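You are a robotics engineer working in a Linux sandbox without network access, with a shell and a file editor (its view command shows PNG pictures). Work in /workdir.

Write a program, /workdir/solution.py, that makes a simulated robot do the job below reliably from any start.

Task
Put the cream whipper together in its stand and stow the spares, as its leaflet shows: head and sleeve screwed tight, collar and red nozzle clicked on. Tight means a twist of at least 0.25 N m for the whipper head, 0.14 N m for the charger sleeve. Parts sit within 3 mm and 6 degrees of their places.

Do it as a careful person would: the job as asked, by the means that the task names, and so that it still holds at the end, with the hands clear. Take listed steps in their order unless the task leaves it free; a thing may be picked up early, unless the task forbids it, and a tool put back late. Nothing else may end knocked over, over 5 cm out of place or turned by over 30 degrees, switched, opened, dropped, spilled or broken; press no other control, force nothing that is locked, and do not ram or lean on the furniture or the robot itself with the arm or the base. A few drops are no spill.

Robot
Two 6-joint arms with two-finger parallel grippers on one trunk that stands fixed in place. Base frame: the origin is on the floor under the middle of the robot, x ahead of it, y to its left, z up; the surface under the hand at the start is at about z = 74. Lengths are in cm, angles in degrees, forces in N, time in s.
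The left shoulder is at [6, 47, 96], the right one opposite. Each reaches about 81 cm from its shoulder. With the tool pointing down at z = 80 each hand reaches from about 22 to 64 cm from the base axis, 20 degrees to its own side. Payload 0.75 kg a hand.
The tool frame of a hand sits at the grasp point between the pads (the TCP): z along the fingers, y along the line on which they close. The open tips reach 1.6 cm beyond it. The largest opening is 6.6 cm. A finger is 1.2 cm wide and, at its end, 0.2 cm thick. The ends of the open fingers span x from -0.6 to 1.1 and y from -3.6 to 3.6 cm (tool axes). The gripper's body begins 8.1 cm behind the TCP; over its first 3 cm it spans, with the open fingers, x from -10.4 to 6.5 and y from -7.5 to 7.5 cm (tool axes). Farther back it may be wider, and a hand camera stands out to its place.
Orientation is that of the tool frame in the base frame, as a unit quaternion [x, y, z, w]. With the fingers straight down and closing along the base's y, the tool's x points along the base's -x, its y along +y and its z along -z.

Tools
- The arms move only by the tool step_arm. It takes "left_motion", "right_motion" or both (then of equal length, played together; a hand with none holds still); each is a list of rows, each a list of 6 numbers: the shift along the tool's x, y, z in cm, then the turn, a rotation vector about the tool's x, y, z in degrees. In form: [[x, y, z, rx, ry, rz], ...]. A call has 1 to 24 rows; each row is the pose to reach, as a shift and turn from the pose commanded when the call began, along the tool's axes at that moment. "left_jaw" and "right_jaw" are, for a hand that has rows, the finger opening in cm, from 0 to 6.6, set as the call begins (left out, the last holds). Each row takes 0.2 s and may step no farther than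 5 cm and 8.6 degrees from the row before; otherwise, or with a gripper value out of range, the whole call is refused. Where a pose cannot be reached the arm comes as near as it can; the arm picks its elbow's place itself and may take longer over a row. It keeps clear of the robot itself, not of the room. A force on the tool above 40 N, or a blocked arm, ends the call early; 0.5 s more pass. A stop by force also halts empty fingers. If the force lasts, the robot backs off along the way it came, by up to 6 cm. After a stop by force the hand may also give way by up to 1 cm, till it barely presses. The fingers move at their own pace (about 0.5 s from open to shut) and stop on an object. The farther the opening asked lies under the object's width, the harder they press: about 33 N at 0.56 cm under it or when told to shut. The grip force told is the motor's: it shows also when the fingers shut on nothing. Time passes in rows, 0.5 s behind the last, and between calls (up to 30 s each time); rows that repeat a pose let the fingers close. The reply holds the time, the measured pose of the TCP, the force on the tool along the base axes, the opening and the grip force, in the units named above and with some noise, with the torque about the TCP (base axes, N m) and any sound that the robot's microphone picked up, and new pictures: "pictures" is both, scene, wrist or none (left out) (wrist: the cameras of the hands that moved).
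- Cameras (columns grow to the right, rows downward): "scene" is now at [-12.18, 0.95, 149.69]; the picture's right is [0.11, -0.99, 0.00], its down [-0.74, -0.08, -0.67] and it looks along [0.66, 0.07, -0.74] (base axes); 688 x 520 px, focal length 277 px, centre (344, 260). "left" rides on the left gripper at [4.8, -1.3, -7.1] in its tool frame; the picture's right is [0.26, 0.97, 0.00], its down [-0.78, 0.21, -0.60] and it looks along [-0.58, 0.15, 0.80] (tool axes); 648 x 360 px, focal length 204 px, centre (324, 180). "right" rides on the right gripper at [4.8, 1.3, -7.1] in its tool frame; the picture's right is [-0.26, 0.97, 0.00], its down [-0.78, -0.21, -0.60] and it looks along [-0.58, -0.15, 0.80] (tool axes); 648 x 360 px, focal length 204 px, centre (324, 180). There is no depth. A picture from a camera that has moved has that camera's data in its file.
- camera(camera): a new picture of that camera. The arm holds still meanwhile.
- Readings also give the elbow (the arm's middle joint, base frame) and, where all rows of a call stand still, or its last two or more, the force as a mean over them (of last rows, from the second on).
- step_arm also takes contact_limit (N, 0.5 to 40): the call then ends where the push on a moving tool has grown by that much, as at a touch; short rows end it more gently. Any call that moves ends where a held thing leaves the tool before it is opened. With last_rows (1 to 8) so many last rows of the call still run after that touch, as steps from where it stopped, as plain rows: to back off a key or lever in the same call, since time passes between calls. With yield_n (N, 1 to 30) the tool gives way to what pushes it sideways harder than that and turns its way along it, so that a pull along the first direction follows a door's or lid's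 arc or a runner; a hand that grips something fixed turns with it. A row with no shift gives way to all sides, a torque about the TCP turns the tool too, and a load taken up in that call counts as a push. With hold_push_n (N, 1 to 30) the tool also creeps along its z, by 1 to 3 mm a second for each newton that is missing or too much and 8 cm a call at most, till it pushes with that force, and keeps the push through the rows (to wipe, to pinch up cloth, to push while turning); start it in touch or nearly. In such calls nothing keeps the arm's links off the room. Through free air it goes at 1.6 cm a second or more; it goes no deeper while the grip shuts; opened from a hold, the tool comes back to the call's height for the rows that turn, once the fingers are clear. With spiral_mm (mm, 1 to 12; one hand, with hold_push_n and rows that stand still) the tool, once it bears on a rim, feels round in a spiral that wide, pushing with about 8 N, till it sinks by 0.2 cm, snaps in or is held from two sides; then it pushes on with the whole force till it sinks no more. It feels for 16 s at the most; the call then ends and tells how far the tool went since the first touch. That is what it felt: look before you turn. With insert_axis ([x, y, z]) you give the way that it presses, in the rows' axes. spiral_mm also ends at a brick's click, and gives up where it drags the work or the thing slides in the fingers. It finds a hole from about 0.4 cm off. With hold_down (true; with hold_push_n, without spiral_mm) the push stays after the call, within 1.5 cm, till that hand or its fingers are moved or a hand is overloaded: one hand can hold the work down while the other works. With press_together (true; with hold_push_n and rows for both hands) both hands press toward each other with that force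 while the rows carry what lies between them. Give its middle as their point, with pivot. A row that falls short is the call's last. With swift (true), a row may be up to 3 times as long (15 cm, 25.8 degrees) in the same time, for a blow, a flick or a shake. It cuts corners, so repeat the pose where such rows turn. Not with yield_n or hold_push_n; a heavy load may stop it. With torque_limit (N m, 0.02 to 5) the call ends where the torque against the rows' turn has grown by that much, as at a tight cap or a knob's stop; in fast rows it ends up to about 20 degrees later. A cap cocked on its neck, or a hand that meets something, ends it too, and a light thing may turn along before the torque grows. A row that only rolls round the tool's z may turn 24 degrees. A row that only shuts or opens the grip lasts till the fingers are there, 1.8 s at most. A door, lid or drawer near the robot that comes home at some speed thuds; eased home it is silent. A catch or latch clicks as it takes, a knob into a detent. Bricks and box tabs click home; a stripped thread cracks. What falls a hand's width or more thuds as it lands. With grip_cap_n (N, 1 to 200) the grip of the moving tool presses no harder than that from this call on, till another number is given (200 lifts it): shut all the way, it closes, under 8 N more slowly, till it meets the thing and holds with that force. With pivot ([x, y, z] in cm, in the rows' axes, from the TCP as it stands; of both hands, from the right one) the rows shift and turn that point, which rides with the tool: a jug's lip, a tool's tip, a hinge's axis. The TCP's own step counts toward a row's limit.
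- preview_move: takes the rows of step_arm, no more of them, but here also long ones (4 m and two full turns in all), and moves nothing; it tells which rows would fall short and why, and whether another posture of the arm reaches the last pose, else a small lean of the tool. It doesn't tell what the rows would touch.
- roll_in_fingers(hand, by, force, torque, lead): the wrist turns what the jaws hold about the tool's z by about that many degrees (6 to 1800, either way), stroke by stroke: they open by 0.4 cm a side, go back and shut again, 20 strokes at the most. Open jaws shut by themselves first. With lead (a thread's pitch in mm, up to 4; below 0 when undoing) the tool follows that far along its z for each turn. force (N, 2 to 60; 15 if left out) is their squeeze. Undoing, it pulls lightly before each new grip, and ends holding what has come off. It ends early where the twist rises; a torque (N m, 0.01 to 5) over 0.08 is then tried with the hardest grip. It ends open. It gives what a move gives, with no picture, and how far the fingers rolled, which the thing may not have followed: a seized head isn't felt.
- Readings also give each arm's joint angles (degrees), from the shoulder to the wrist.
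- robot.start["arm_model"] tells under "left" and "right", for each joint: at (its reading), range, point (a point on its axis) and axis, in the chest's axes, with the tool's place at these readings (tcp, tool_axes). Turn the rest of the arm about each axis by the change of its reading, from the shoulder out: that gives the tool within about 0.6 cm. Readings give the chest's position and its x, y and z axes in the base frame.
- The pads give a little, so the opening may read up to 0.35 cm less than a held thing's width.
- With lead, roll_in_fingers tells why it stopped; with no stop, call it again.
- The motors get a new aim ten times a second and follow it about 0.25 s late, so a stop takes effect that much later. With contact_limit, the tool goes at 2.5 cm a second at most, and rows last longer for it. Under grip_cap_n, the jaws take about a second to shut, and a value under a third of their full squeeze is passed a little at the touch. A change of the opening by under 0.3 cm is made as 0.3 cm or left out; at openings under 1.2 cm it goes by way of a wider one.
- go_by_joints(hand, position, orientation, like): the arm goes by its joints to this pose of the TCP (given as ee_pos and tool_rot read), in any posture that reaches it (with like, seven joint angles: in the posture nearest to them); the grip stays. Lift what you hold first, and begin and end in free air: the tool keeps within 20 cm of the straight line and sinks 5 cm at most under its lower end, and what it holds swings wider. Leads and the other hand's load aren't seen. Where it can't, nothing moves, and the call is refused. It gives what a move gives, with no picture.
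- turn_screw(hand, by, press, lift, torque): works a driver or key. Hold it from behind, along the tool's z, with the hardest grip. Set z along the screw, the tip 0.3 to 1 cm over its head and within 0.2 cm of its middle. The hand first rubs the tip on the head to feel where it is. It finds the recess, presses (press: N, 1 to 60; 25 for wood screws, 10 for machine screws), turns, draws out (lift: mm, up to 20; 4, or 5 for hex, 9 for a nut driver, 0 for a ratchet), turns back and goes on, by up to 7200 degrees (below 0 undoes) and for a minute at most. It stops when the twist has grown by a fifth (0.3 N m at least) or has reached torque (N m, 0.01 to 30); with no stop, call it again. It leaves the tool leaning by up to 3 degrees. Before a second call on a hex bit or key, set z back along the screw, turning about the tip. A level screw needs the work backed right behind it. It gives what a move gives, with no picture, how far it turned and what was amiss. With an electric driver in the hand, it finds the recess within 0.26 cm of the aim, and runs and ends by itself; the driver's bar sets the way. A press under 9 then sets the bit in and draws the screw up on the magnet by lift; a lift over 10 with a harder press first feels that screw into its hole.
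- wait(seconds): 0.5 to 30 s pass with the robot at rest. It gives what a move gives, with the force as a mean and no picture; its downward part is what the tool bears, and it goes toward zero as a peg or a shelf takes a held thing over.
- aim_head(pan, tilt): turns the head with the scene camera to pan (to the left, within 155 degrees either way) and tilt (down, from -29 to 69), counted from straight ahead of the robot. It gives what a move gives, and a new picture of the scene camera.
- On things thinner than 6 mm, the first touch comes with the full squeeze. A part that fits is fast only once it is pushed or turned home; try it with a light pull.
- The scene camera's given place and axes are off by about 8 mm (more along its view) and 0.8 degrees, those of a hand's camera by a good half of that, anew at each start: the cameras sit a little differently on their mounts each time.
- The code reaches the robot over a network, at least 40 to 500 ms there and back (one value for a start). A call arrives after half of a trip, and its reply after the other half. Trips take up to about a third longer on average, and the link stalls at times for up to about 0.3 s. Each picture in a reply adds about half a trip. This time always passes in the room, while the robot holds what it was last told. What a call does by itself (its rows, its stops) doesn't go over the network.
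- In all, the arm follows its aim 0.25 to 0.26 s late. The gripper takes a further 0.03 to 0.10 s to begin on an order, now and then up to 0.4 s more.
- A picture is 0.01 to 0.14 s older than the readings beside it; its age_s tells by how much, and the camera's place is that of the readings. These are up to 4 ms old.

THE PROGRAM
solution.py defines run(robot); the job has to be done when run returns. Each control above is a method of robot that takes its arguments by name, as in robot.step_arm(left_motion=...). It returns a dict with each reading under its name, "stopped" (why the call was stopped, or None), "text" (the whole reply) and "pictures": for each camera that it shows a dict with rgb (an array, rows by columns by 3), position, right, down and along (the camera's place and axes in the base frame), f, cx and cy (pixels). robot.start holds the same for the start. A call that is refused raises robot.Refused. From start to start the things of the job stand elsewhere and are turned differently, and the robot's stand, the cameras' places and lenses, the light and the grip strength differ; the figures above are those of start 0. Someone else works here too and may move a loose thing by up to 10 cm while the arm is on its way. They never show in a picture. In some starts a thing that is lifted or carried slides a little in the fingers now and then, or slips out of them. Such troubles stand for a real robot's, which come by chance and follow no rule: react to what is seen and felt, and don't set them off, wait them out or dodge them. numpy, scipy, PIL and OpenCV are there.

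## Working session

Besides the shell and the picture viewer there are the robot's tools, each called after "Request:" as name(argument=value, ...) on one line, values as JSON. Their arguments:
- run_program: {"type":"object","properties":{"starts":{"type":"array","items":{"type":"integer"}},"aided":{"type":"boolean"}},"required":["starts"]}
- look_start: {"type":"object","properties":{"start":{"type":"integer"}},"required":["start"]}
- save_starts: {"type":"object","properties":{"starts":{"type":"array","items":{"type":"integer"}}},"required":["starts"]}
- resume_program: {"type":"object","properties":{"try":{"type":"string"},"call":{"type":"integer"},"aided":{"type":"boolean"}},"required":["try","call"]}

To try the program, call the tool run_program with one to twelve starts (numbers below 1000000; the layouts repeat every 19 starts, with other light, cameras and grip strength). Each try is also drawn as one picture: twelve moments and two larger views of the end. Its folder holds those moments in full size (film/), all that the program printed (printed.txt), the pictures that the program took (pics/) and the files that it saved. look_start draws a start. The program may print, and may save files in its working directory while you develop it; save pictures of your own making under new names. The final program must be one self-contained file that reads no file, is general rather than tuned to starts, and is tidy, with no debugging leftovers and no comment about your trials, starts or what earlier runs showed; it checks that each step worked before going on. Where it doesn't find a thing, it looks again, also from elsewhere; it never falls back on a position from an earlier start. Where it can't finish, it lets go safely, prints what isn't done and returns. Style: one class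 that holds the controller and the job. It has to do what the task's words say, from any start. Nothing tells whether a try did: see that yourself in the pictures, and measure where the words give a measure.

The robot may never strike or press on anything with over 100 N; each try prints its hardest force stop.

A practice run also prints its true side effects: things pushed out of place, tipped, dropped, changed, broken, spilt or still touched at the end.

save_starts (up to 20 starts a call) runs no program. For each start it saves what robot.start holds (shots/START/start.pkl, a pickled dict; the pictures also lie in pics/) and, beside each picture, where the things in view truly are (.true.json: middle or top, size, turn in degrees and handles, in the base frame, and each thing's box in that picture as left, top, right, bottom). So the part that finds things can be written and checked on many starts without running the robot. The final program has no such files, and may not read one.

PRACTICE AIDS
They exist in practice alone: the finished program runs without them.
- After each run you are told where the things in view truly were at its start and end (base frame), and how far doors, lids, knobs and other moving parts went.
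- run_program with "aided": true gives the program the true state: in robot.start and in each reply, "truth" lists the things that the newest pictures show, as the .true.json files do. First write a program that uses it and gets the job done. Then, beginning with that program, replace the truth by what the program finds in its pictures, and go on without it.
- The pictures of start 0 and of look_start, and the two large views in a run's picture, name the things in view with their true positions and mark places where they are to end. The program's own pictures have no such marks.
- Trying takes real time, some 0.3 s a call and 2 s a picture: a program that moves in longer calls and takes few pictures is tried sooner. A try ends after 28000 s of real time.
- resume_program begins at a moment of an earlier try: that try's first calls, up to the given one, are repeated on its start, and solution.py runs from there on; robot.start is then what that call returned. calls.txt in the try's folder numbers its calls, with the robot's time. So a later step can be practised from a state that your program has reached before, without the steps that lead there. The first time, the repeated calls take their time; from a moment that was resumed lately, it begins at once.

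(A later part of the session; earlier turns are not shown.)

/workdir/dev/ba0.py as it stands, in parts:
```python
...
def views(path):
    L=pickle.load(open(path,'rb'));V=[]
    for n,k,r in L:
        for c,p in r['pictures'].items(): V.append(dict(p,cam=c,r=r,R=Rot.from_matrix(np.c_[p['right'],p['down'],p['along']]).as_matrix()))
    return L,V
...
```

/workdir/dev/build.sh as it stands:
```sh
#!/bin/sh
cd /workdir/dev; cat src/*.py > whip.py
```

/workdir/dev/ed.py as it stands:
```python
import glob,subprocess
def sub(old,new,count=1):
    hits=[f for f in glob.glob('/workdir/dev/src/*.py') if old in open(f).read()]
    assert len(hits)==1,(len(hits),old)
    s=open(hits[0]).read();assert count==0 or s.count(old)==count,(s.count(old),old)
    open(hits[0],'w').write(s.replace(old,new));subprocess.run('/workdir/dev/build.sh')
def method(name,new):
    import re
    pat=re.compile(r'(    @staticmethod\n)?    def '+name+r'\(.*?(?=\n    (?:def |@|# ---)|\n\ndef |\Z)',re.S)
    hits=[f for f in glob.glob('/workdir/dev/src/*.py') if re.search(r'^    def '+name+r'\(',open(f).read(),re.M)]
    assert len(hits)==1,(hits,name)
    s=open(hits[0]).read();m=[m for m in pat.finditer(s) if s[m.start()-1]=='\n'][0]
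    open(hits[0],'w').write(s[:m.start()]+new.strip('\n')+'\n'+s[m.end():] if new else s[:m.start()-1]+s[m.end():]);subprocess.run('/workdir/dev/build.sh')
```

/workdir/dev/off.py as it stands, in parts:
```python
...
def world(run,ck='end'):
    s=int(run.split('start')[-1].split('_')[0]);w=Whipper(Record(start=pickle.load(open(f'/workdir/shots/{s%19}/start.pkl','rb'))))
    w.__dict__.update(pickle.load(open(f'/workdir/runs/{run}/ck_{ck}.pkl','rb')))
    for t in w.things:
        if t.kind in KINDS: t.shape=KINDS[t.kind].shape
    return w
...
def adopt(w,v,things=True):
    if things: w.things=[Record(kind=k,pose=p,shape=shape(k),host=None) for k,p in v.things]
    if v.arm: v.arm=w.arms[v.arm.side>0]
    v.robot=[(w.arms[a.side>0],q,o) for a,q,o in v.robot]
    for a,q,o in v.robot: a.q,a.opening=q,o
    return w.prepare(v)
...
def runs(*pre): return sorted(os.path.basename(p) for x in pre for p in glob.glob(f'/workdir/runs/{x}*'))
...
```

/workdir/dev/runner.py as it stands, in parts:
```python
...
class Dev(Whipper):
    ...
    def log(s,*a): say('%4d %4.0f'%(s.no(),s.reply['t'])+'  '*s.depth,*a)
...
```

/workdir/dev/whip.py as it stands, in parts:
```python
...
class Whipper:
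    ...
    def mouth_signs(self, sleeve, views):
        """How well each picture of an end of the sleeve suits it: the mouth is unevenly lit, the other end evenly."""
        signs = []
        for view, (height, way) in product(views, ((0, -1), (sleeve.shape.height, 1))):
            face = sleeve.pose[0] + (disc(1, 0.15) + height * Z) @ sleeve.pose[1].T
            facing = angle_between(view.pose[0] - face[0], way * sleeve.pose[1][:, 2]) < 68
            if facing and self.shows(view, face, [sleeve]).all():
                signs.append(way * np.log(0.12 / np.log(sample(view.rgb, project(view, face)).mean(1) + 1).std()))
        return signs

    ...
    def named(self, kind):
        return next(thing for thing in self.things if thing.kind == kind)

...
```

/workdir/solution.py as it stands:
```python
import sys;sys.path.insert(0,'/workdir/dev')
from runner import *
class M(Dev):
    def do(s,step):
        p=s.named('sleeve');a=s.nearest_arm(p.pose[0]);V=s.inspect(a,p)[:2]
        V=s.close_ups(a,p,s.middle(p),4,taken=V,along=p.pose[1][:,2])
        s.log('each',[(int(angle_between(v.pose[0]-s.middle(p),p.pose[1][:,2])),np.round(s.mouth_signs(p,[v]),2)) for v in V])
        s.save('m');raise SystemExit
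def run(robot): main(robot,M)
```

View /tmp/a.png

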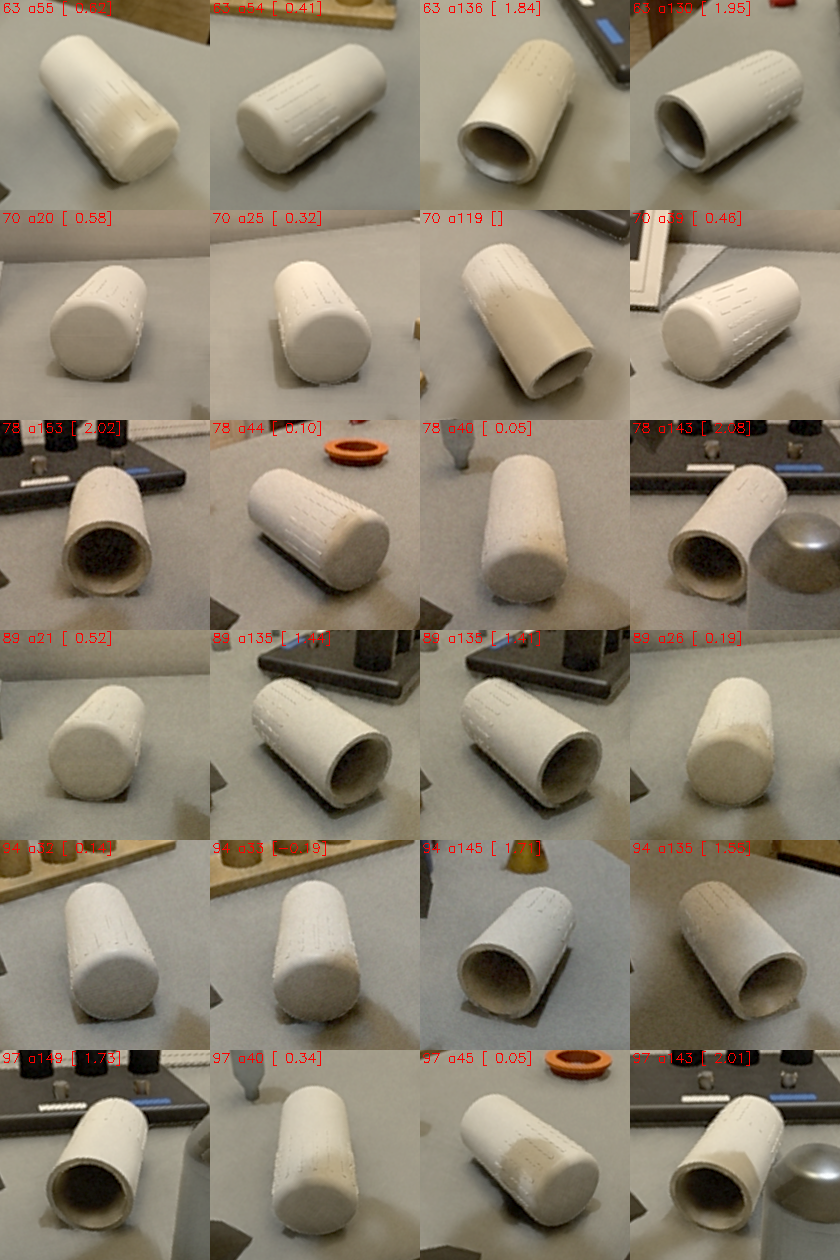

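```bash
cd /workdir/dev; ../py - <<'E'
from ed import *
sub("np.log(0.12 / np.log(sample","np.log(0.24 / np.log(sample")
E
sh build.sh; ../py - <<'E'
from off import *
for run in runs('043'):
    w=world(run,'m');s=w.named('sleeve');A=views(run)
    V=[adopt(w,v,False) for v in A if 'do' in v.why or 'inspect' in v.why][-8:]
    print(run,np.round(w.mouth_signs(s,V),2))
E
```

```text
043_start63 [ 1.20  1.31  1.11  1.14  1.25]
043_start70 [ 0.65  1.32  1.00  1.28  1.01  1.15]
043_start78 [ 0.33  0.69  1.32  0.79  0.74  1.38]
043_start89 [ 0.98  0.90  1.13  1.21  0.75  0.71  0.88]
043_start94 [ 1.15  0.59  0.83  0.50  1.02  0.86]
043_start97 [ 0.44  0.84  1.03  1.04  0.75  1.32]
```

```bash
cd /workdir; sh dev/build.sh; cp dev/whip.py solution.py; rm -rf dev/src_044; cp -r dev/src dev/src_044; awk 'length>120' solution.py | wc -l; ./py -m py_compile solution.py && echo compiled; diff runs/042_start100/solution.py solution.py; md5sum solution.py; rm -rf __pycache__
```

```text
0
compiled
1149,1150c1149,1150
<     def vantage(self, arm, thing, target, distance, taken):
<         """The posture from which a hand's camera best shows a spot on a thing, from a new side."""
---
>     def vantage(self, arm, thing, target, distance, taken, along):
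>         """The posture from which a hand's camera best shows a spot on a thing: from a new side, and along a line."""
1159c1159
<                 + np.maximum(q[..., 4] - 95, 0) / 12 + np.maximum(48 - q[..., 2], 0) / 40
---
>                 + np.maximum(q[..., 4] - 95, 0) / 12 + np.maximum(48 - q[..., 2], 0) / 40 - 5 * np.abs(sights @ along)
1176c1176
<     def close_ups(self, arm, thing, target, count=2, distance=None, taken=(), above=0):
---
>     def close_ups(self, arm, thing, target, count=2, distance=None, taken=(), above=0, along=(0, 0, 0)):
1183c1183
<                 self.travel(arm, self.vantage(arm, thing, target, distance, views))
---
>                 self.travel(arm, self.vantage(arm, thing, target, distance, views, along))
1333c1333
<                 signs.append(way * np.log(0.12 / np.log(sample(view.rgb, project(view, face)).mean(1) + 1).std()))
---
>                 signs.append(way * np.log(0.24 / np.log(sample(view.rgb, project(view, face)).mean(1) + 1).std()))
1353c1353
<                 views = self.close_ups(arm, part, self.middle(part), 1, taken=views)
---
>                 views = self.close_ups(arm, part, self.middle(part), 1, taken=views, along=part.pose[1][:, 2])
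109725f44fe8aab2f933f431b7925fda  solution.py
```

Request:
run_program(starts=[106,107,108,109,110,111], aided=false)

```text
start 106: the program ran to its end; ended at 2053 s after 833 calls; force stops 0; side effects: none; picture: runs/044_start106/film.png
truly, at the start (base frame, cm): whipper stand middle [52.2, 14.7, 76.3], turned -89.0 degrees; whipper flask middle [39.7, 9.7, 79.7], turned -128.0 degrees; neck seal middle [34.7, 25.4, 74.5], turned 36.0 degrees; white nozzle middle [32.8, 5.5, 75.1], turned 143.0 degrees; blue nozzle middle [43.4, 29.1, 75.1], turned -43.0 degrees; cream charger middle [62.1, -23.7, 77.2], turned 127.0 degrees; cream charger middle [58.2, -14.2, 77.2], turned 83.0 degrees; cream charger middle [52.3, -6.0, 77.2], turned 32.0 degrees; cream charger middle [54.1, -18.1, 77.2], turned -91.0 degrees; whipper head middle [33.7, 39.2, 76.6], turned 97.0 degrees; valve collar middle [43.6, 46.5, 75.0], turned -88.0 degrees; red nozzle middle [39.9, 18.7, 74.8], turned 158.0 degrees; charger sleeve middle [39.3, 0.5, 75.5], turned -150.0 degrees; charger block middle [44.0, -12.0, 76.0], turned -90.0 degrees; cacao liqueur bottle middle [44.0, -26.0, 82.0], turned -90.0 degrees; white rum bottle middle [53.0, -26.0, 82.0], turned -90.0 degrees
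truly, at the end (base frame, cm): whipper stand middle [52.2, 14.7, 76.3], turned -89.0 degrees; whipper flask middle [52.0, 21.3, 81.1], turned 88.0 degrees; blue nozzle middle [49.7, 7.2, 76.5], turned 7.0 degrees; cream charger middle [55.1, 5.7, 78.7], turned -133.0 degrees; cream charger middle [54.9, 9.7, 78.7], turned 132.0 degrees; cream charger middle [54.8, 13.8, 78.6], turned -180.0 degrees; whipper head middle [52.2, 22.1, 88.2], turned -12.0 degrees; valve collar middle [50.3, 21.6, 89.6], turned 174.0 degrees; red nozzle middle [50.3, 21.6, 91.4], turned 172.0 degrees; charger sleeve middle [53.4, 21.0, 92.4], turned 175.0 degrees; brass jigger middle [34.0, -34.5, 77.7], turned -90.0 degrees; blue curacao bottle middle [44.0, -34.5, 82.0], turned -90.0 degrees; dust cover middle [33.0, -64.5, 77.0], turned -90.0 degrees; cacao liqueur bottle middle [44.0, -26.0, 82.0], turned -90.0 degrees; dust cover middle [33.0, -71.3, 77.0], turned -90.0 degrees; banana liqueur bottle middle [53.0, -34.5, 82.0], turned -90.0 degrees
Trouble: the fingers didn't get the white nozzle.
Trouble: the white nozzle isn't where it was.

start 107: the program ran to its end; ended at 2174 s after 876 calls; force stops 0; side effects: none; picture: runs/044_start107/film.png
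truly, at the start (base frame, cm): whipper stand middle [50.8, 11.4, 76.3], turned -92.0 degrees; whipper flask middle [51.3, 31.7, 79.7], turned 6.0 degrees; neck seal middle [40.5, 20.8, 74.5], turned -103.0 degrees; valve pin middle [30.5, -23.8, 74.8], turned -95.0 degrees; white nozzle middle [55.1, -10.4, 75.1], turned 42.0 degrees; blue nozzle middle [38.8, 8.1, 75.1], turned 2.0 degrees; cream charger middle [35.1, -1.8, 77.2], turned 101.0 degrees; cream charger middle [43.0, -25.5, 77.2], turned -68.0 degrees; cream charger middle [30.3, -25.4, 77.2], turned 54.0 degrees; cream charger middle [29.9, -10.5, 77.2], turned -149.0 degrees; whipper head middle [37.2, 30.7, 76.6], turned 141.0 degrees; valve collar middle [49.7, -6.4, 75.0], turned -93.0 degrees; red nozzle middle [28.8, 30.4, 74.8], turned 139.0 degrees; charger sleeve middle [60.7, -26.0, 75.5], turned 169.0 degrees; charger block middle [38.5, -17.4, 76.0], turned -85.0 degrees; cacao liqueur bottle middle [44.0, -31.0, 82.0], turned -90.0 degrees
truly, at the end (base frame, cm): whipper stand middle [50.7, 11.3, 76.3], turned -92.0 degrees; whipper flask middle [50.8, 17.8, 81.1], turned 11.0 degrees; white nozzle middle [48.0, 8.8, 76.5], turned 93.0 degrees; blue nozzle middle [47.9, 3.8, 76.5], turned -47.0 degrees; cream charger middle [53.0, 2.2, 78.6], turned 2.0 degrees; cream charger middle [53.2, 10.3, 78.7], turned -6.0 degrees; cream charger middle [53.1, 6.2, 78.6], turned -37.0 degrees; whipper head middle [50.7, 18.7, 88.2], turned 8.0 degrees; valve collar middle [49.0, 17.5, 89.6], turned -129.0 degrees; red nozzle middle [49.1, 17.5, 91.4], turned 140.0 degrees; charger sleeve middle [52.2, 18.0, 92.4], turned -165.0 degrees; brass jigger middle [34.0, -39.5, 77.7], turned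 -90.0 degrees; blue curacao bottle middle [44.0, -39.5, 82.0], turned -90.0 degrees; cacao liqueur bottle middle [44.0, -31.0, 82.0], turned -90.0 degrees; dust cover middle [33.0, -69.5, 77.0], turned -90.0 degrees; banana liqueur bottle middle [53.0, -39.5, 82.0], turned -90.0 degrees

start 108: the program ran to its end; ended at 1993 s after 839 calls; force stops 0; side effects: none; picture: runs/044_start108/film.png
truly, at the start (base frame, cm): whipper stand middle [51.6, 3.1, 76.3], turned -86.0 degrees; whipper flask middle [31.6, 26.3, 79.7], turned 15.0 degrees; neck seal middle [39.8, 19.6, 74.5], turned -98.0 degrees; valve pin middle [49.2, -30.2, 74.8], turned -54.0 degrees; white nozzle middle [40.9, -5.6, 75.1], turned -119.0 degrees; blue nozzle middle [34.7, 37.8, 75.1], turned -94.0 degrees; cream charger middle [42.1, 0.2, 77.2], turned -70.0 degrees; cream charger middle [28.3, -9.0, 77.2], turned 119.0 degrees; cream charger middle [32.5, -1.7, 77.2], turned -114.0 degrees; cream charger middle [44.8, -29.3, 77.2], turned 36.0 degrees; whipper head middle [50.7, 22.2, 76.6], turned 9.0 degrees; valve collar middle [39.2, 34.5, 75.0], turned -128.0 degrees; red nozzle middle [40.4, 9.9, 74.8], turned -94.0 degrees; charger sleeve middle [56.6, -15.3, 75.5], turned -23.0 degrees; cacao liqueur bottle middle [44.0, -36.0, 82.0], turned -90.0 degrees; charger block middle [44.0, -22.0, 76.0], turned -90.0 degrees
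truly, at the end (base frame, cm): whipper stand middle [51.0, 6.1, 76.3], turned -87.0 degrees; whipper flask middle [50.5, 12.6, 81.1], turned -115.0 degrees; white nozzle middle [48.5, 3.4, 76.5], turned -138.0 degrees; blue nozzle middle [48.8, -1.5, 76.5], turned 136.0 degrees; cream charger middle [53.7, 5.2, 78.6], turned -130.0 degrees; cream charger middle [53.9, 1.2, 78.6], turned 26.0 degrees; cream charger middle [54.1, -2.8, 78.6], turned 117.0 degrees; whipper head middle [50.2, 13.4, 88.2], turned 19.0 degrees; valve collar middle [48.9, 12.0, 89.6], turned 172.0 degrees; red nozzle middle [48.9, 12.0, 91.4], turned 171.0 degrees; charger sleeve middle [51.9, 13.0, 92.4], turned -158.0 degrees; brass jigger middle [34.0, -44.5, 77.7], turned -90.0 degrees; blue curacao bottle middle [44.0, -44.5, 82.0], turned -90.0 degrees; cacao liqueur bottle middle [44.0, -36.0, 82.0], turned -90.0 degrees; banana liqueur bottle middle [53.0, -44.5, 82.0], turned -90.0 degrees; white rum bottle middle [53.0, -36.0, 82.0], turned -90.0 degrees
Trouble: the stand wasn't where it had been.
Trouble: the pin slipped out of the fingers.

start 109: the program ran to its end; ended at 1734 s after 756 calls; force stops 0; side effects: none; picture: runs/044_start109/film.png
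truly, at the start (base frame, cm): whipper stand middle [47.1, 8.6, 76.3], turned -84.0 degrees; whipper flask middle [50.2, 30.7, 79.7], turned -142.0 degrees; neck seal middle [37.2, 26.9, 74.5], turned -73.0 degrees; valve pin middle [50.3, -14.5, 74.8], turned 168.0 degrees; white nozzle middle [44.7, -15.0, 75.1], turned -9.0 degrees; blue nozzle middle [35.5, -3.1, 75.1], turned 84.0 degrees; cream charger middle [29.1, -11.8, 77.2], turned -39.0 degrees; cream charger middle [52.0, -16.2, 74.9], turned 2.0 degrees; cream charger middle [41.0, -14.8, 77.2], turned 25.0 degrees; cream charger middle [41.9, -29.7, 77.2], turned -88.0 degrees; whipper head middle [33.6, 14.3, 76.6], turned -68.0 degrees; valve collar middle [34.3, -11.6, 75.0], turned 144.0 degrees; red nozzle middle [39.3, -7.0, 74.8], turned -150.0 degrees; charger sleeve middle [52.8, -28.2, 75.5], turned 163.0 degrees; cacao liqueur bottle middle [44.0, -36.0, 82.0], turned -90.0 degrees; white rum bottle middle [53.0, -36.0, 82.0], turned -90.0 degrees
truly, at the end (base frame, cm): whipper stand middle [47.1, 8.6, 76.3], turned -84.0 degrees; whipper flask middle [46.4, 15.1, 81.1], turned -105.0 degrees; white nozzle middle [44.8, 5.7, 76.5], turned -108.0 degrees; blue nozzle middle [45.4, 0.8, 76.5], turned 124.0 degrees; cream charger middle [50.7, -0.1, 78.6], turned 43.0 degrees; cream charger middle [49.8, 7.9, 78.6], turned 65.0 degrees; cream charger middle [50.3, 3.9, 78.6], turned -34.0 degrees; whipper head middle [46.3, 16.0, 88.2], turned 7.0 degrees; valve collar middle [44.6, 14.9, 89.6], turned -176.0 degrees; red nozzle middle [44.6, 14.9, 91.5], turned -128.0 degrees; charger sleeve middle [47.8, 15.3, 92.4], turned -151.0 degrees; brass jigger middle [34.0, -44.5, 77.7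], turned -90.0 degrees; blue curacao bottle middle [44.0, -44.5, 82.0], turned -90.0 degrees; cacao liqueur bottle middle [44.0, -36.0, 82.0], turned -90.0 degrees; banana liqueur bottle middle [53.0, -44.5, 82.0], turned -90.0 degrees; white rum bottle middle [53.0, -36.0, 82.0], turned -90.0 degrees

start 110: the program ran to its end; ended at 1950 s after 807 calls; force stops 0; side effects: none; picture: runs/044_start110/film.png
truly, at the start (base frame, cm): whipper stand middle [52.7, 1.7, 76.3], turned -90.0 degrees; whipper flask middle [38.4, 35.4, 79.7], turned -45.0 degrees; neck seal middle [43.0, 13.1, 74.5], turned 2.0 degrees; valve pin middle [42.9, -24.4, 75.8], turned -76.0 degrees; white nozzle middle [41.7, 4.5, 75.1], turned -22.0 degrees; blue nozzle middle [34.8, -1.1, 75.1], turned 48.0 degrees; cream charger middle [32.9, -17.2, 77.2], turned 38.0 degrees; cream charger middle [34.6, -28.6, 77.2], turned -87.0 degrees; cream charger middle [30.8, -13.1, 77.2], turned 168.0 degrees; cream charger middle [57.9, -17.0, 77.2], turned -49.0 degrees; whipper head middle [51.6, 30.1, 76.6], turned -172.0 degrees; valve collar middle [42.3, 24.1, 75.0], turned 152.0 degrees; red nozzle middle [32.2, 6.8, 74.8], turned 95.0 degrees; charger sleeve middle [40.0, -3.6, 75.5], turned -71.0 degrees; charger block middle [44.0, -22.0, 76.0], turned -90.0 degrees; cacao liqueur bottle middle [44.0, -36.0, 82.0], turned -90.0 degrees
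truly, at the end (base frame, cm): whipper stand middle [52.7, 1.7, 76.3], turned -90.0 degrees; whipper flask middle [52.6, 8.2, 81.1], turned 164.0 degrees; white nozzle middle [50.1, -0.7, 76.5], turned -55.0 degrees; blue nozzle middle [50.2, -5.8, 76.5], turned 59.0 degrees; cream charger middle [55.3, -3.3, 78.7], turned 177.0 degrees; cream charger middle [55.3, 0.7, 78.6], turned -27.0 degrees; cream charger middle [55.3, -7.3, 78.6], turned -69.0 degrees; whipper head middle [52.0, 8.8, 88.2], turned 42.0 degrees; valve collar middle [51.3, 7.0, 89.6], turned 180.0 degrees; red nozzle middle [51.4, 7.0, 91.4], turned 159.0 degrees; charger sleeve middle [53.7, 9.1, 92.4], turned 79.0 degrees; brass jigger middle [34.0, -44.5, 77.7], turned -90.0 degrees; blue curacao bottle middle [44.0, -44.5, 82.0], turned -90.0 degrees; cacao liqueur bottle middle [44.0, -36.0, 82.0], turned -90.0 degrees; banana liqueur bottle middle [53.0, -44.5, 82.0], turned -90.0 degrees; white rum bottle middle [53.0, -36.0, 82.0], turned -90.0 degrees

start 111: the program ran to its end; ended at 1690 s after 778 calls; force stops 0; side effects: none; picture: runs/044_start111/film.png
truly, at the start (base frame, cm): whipper stand middle [50.8, 1.6, 76.3], turned -92.0 degrees; whipper flask middle [40.2, 20.2, 79.7], turned 108.0 degrees; neck seal middle [58.2, 36.8, 74.5], turned -37.0 degrees; valve pin middle [38.2, 1.8, 74.8], turned -161.0 degrees; white nozzle middle [29.8, -19.5, 75.1], turned 109.0 degrees; blue nozzle middle [40.3, 7.7, 75.1], turned -125.0 degrees; cream charger middle [29.5, -3.6, 77.2], turned -118.0 degrees; cream charger middle [52.3, -28.3, 77.2], turned 6.0 degrees; cream charger middle [51.6, -14.8, 77.2], turned 176.0 degrees; cream charger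 middle [34.5, 5.7, 77.2], turned 113.0 degrees; whipper head middle [40.3, 30.9, 76.6], turned -95.0 degrees; valve collar middle [32.7, 23.2, 75.0], turned -164.0 degrees; red nozzle middle [30.6, 27.4, 74.8], turned 83.0 degrees; charger sleeve middle [32.0, 11.5, 75.5], turned -21.0 degrees; charger block middle [44.0, -22.0, 76.0], turned -90.0 degrees; cacao liqueur bottle middle [44.0, -36.0, 82.0], turned -90.0 degrees
truly, at the end (base frame, cm): whipper stand middle [50.8, 1.6, 76.3], turned -92.0 degrees; whipper flask middle [51.0, 8.0, 81.1], turned -97.0 degrees; white nozzle middle [48.1, -0.9, 76.5], turned -102.0 degrees; blue nozzle middle [47.9, -5.9, 76.5], turned 175.0 degrees; cream charger middle [53.3, 0.5, 78.6], turned -179.0 degrees; cream charger middle [53.0, -7.5, 78.6], turned 126.0 degrees; cream charger middle [53.2, -3.5, 78.6], turned -134.0 degrees; whipper head middle [50.4, 8.7, 88.2], turned 39.0 degrees; valve collar middle [49.6, 6.9, 89.6], turned -162.0 degrees; red nozzle middle [49.6, 6.9, 91.4], turned 177.0 degrees; charger sleeve middle [52.1, 8.9, 92.4], turned 109.0 degrees; brass jigger middle [34.0, -44.5, 77.7], turned -90.0 degrees; blue curacao bottle middle [44.0, -44.5, 82.0], turned -90.0 degrees; cacao liqueur bottle middle [44.0, -36.0, 82.0], turned -90.0 degrees; banana liqueur bottle middle [53.0, -44.5, 82.0], turned -90.0 degrees; white rum bottle middle [53.0, -36.0, 82.0], turned -90.0 degrees
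```

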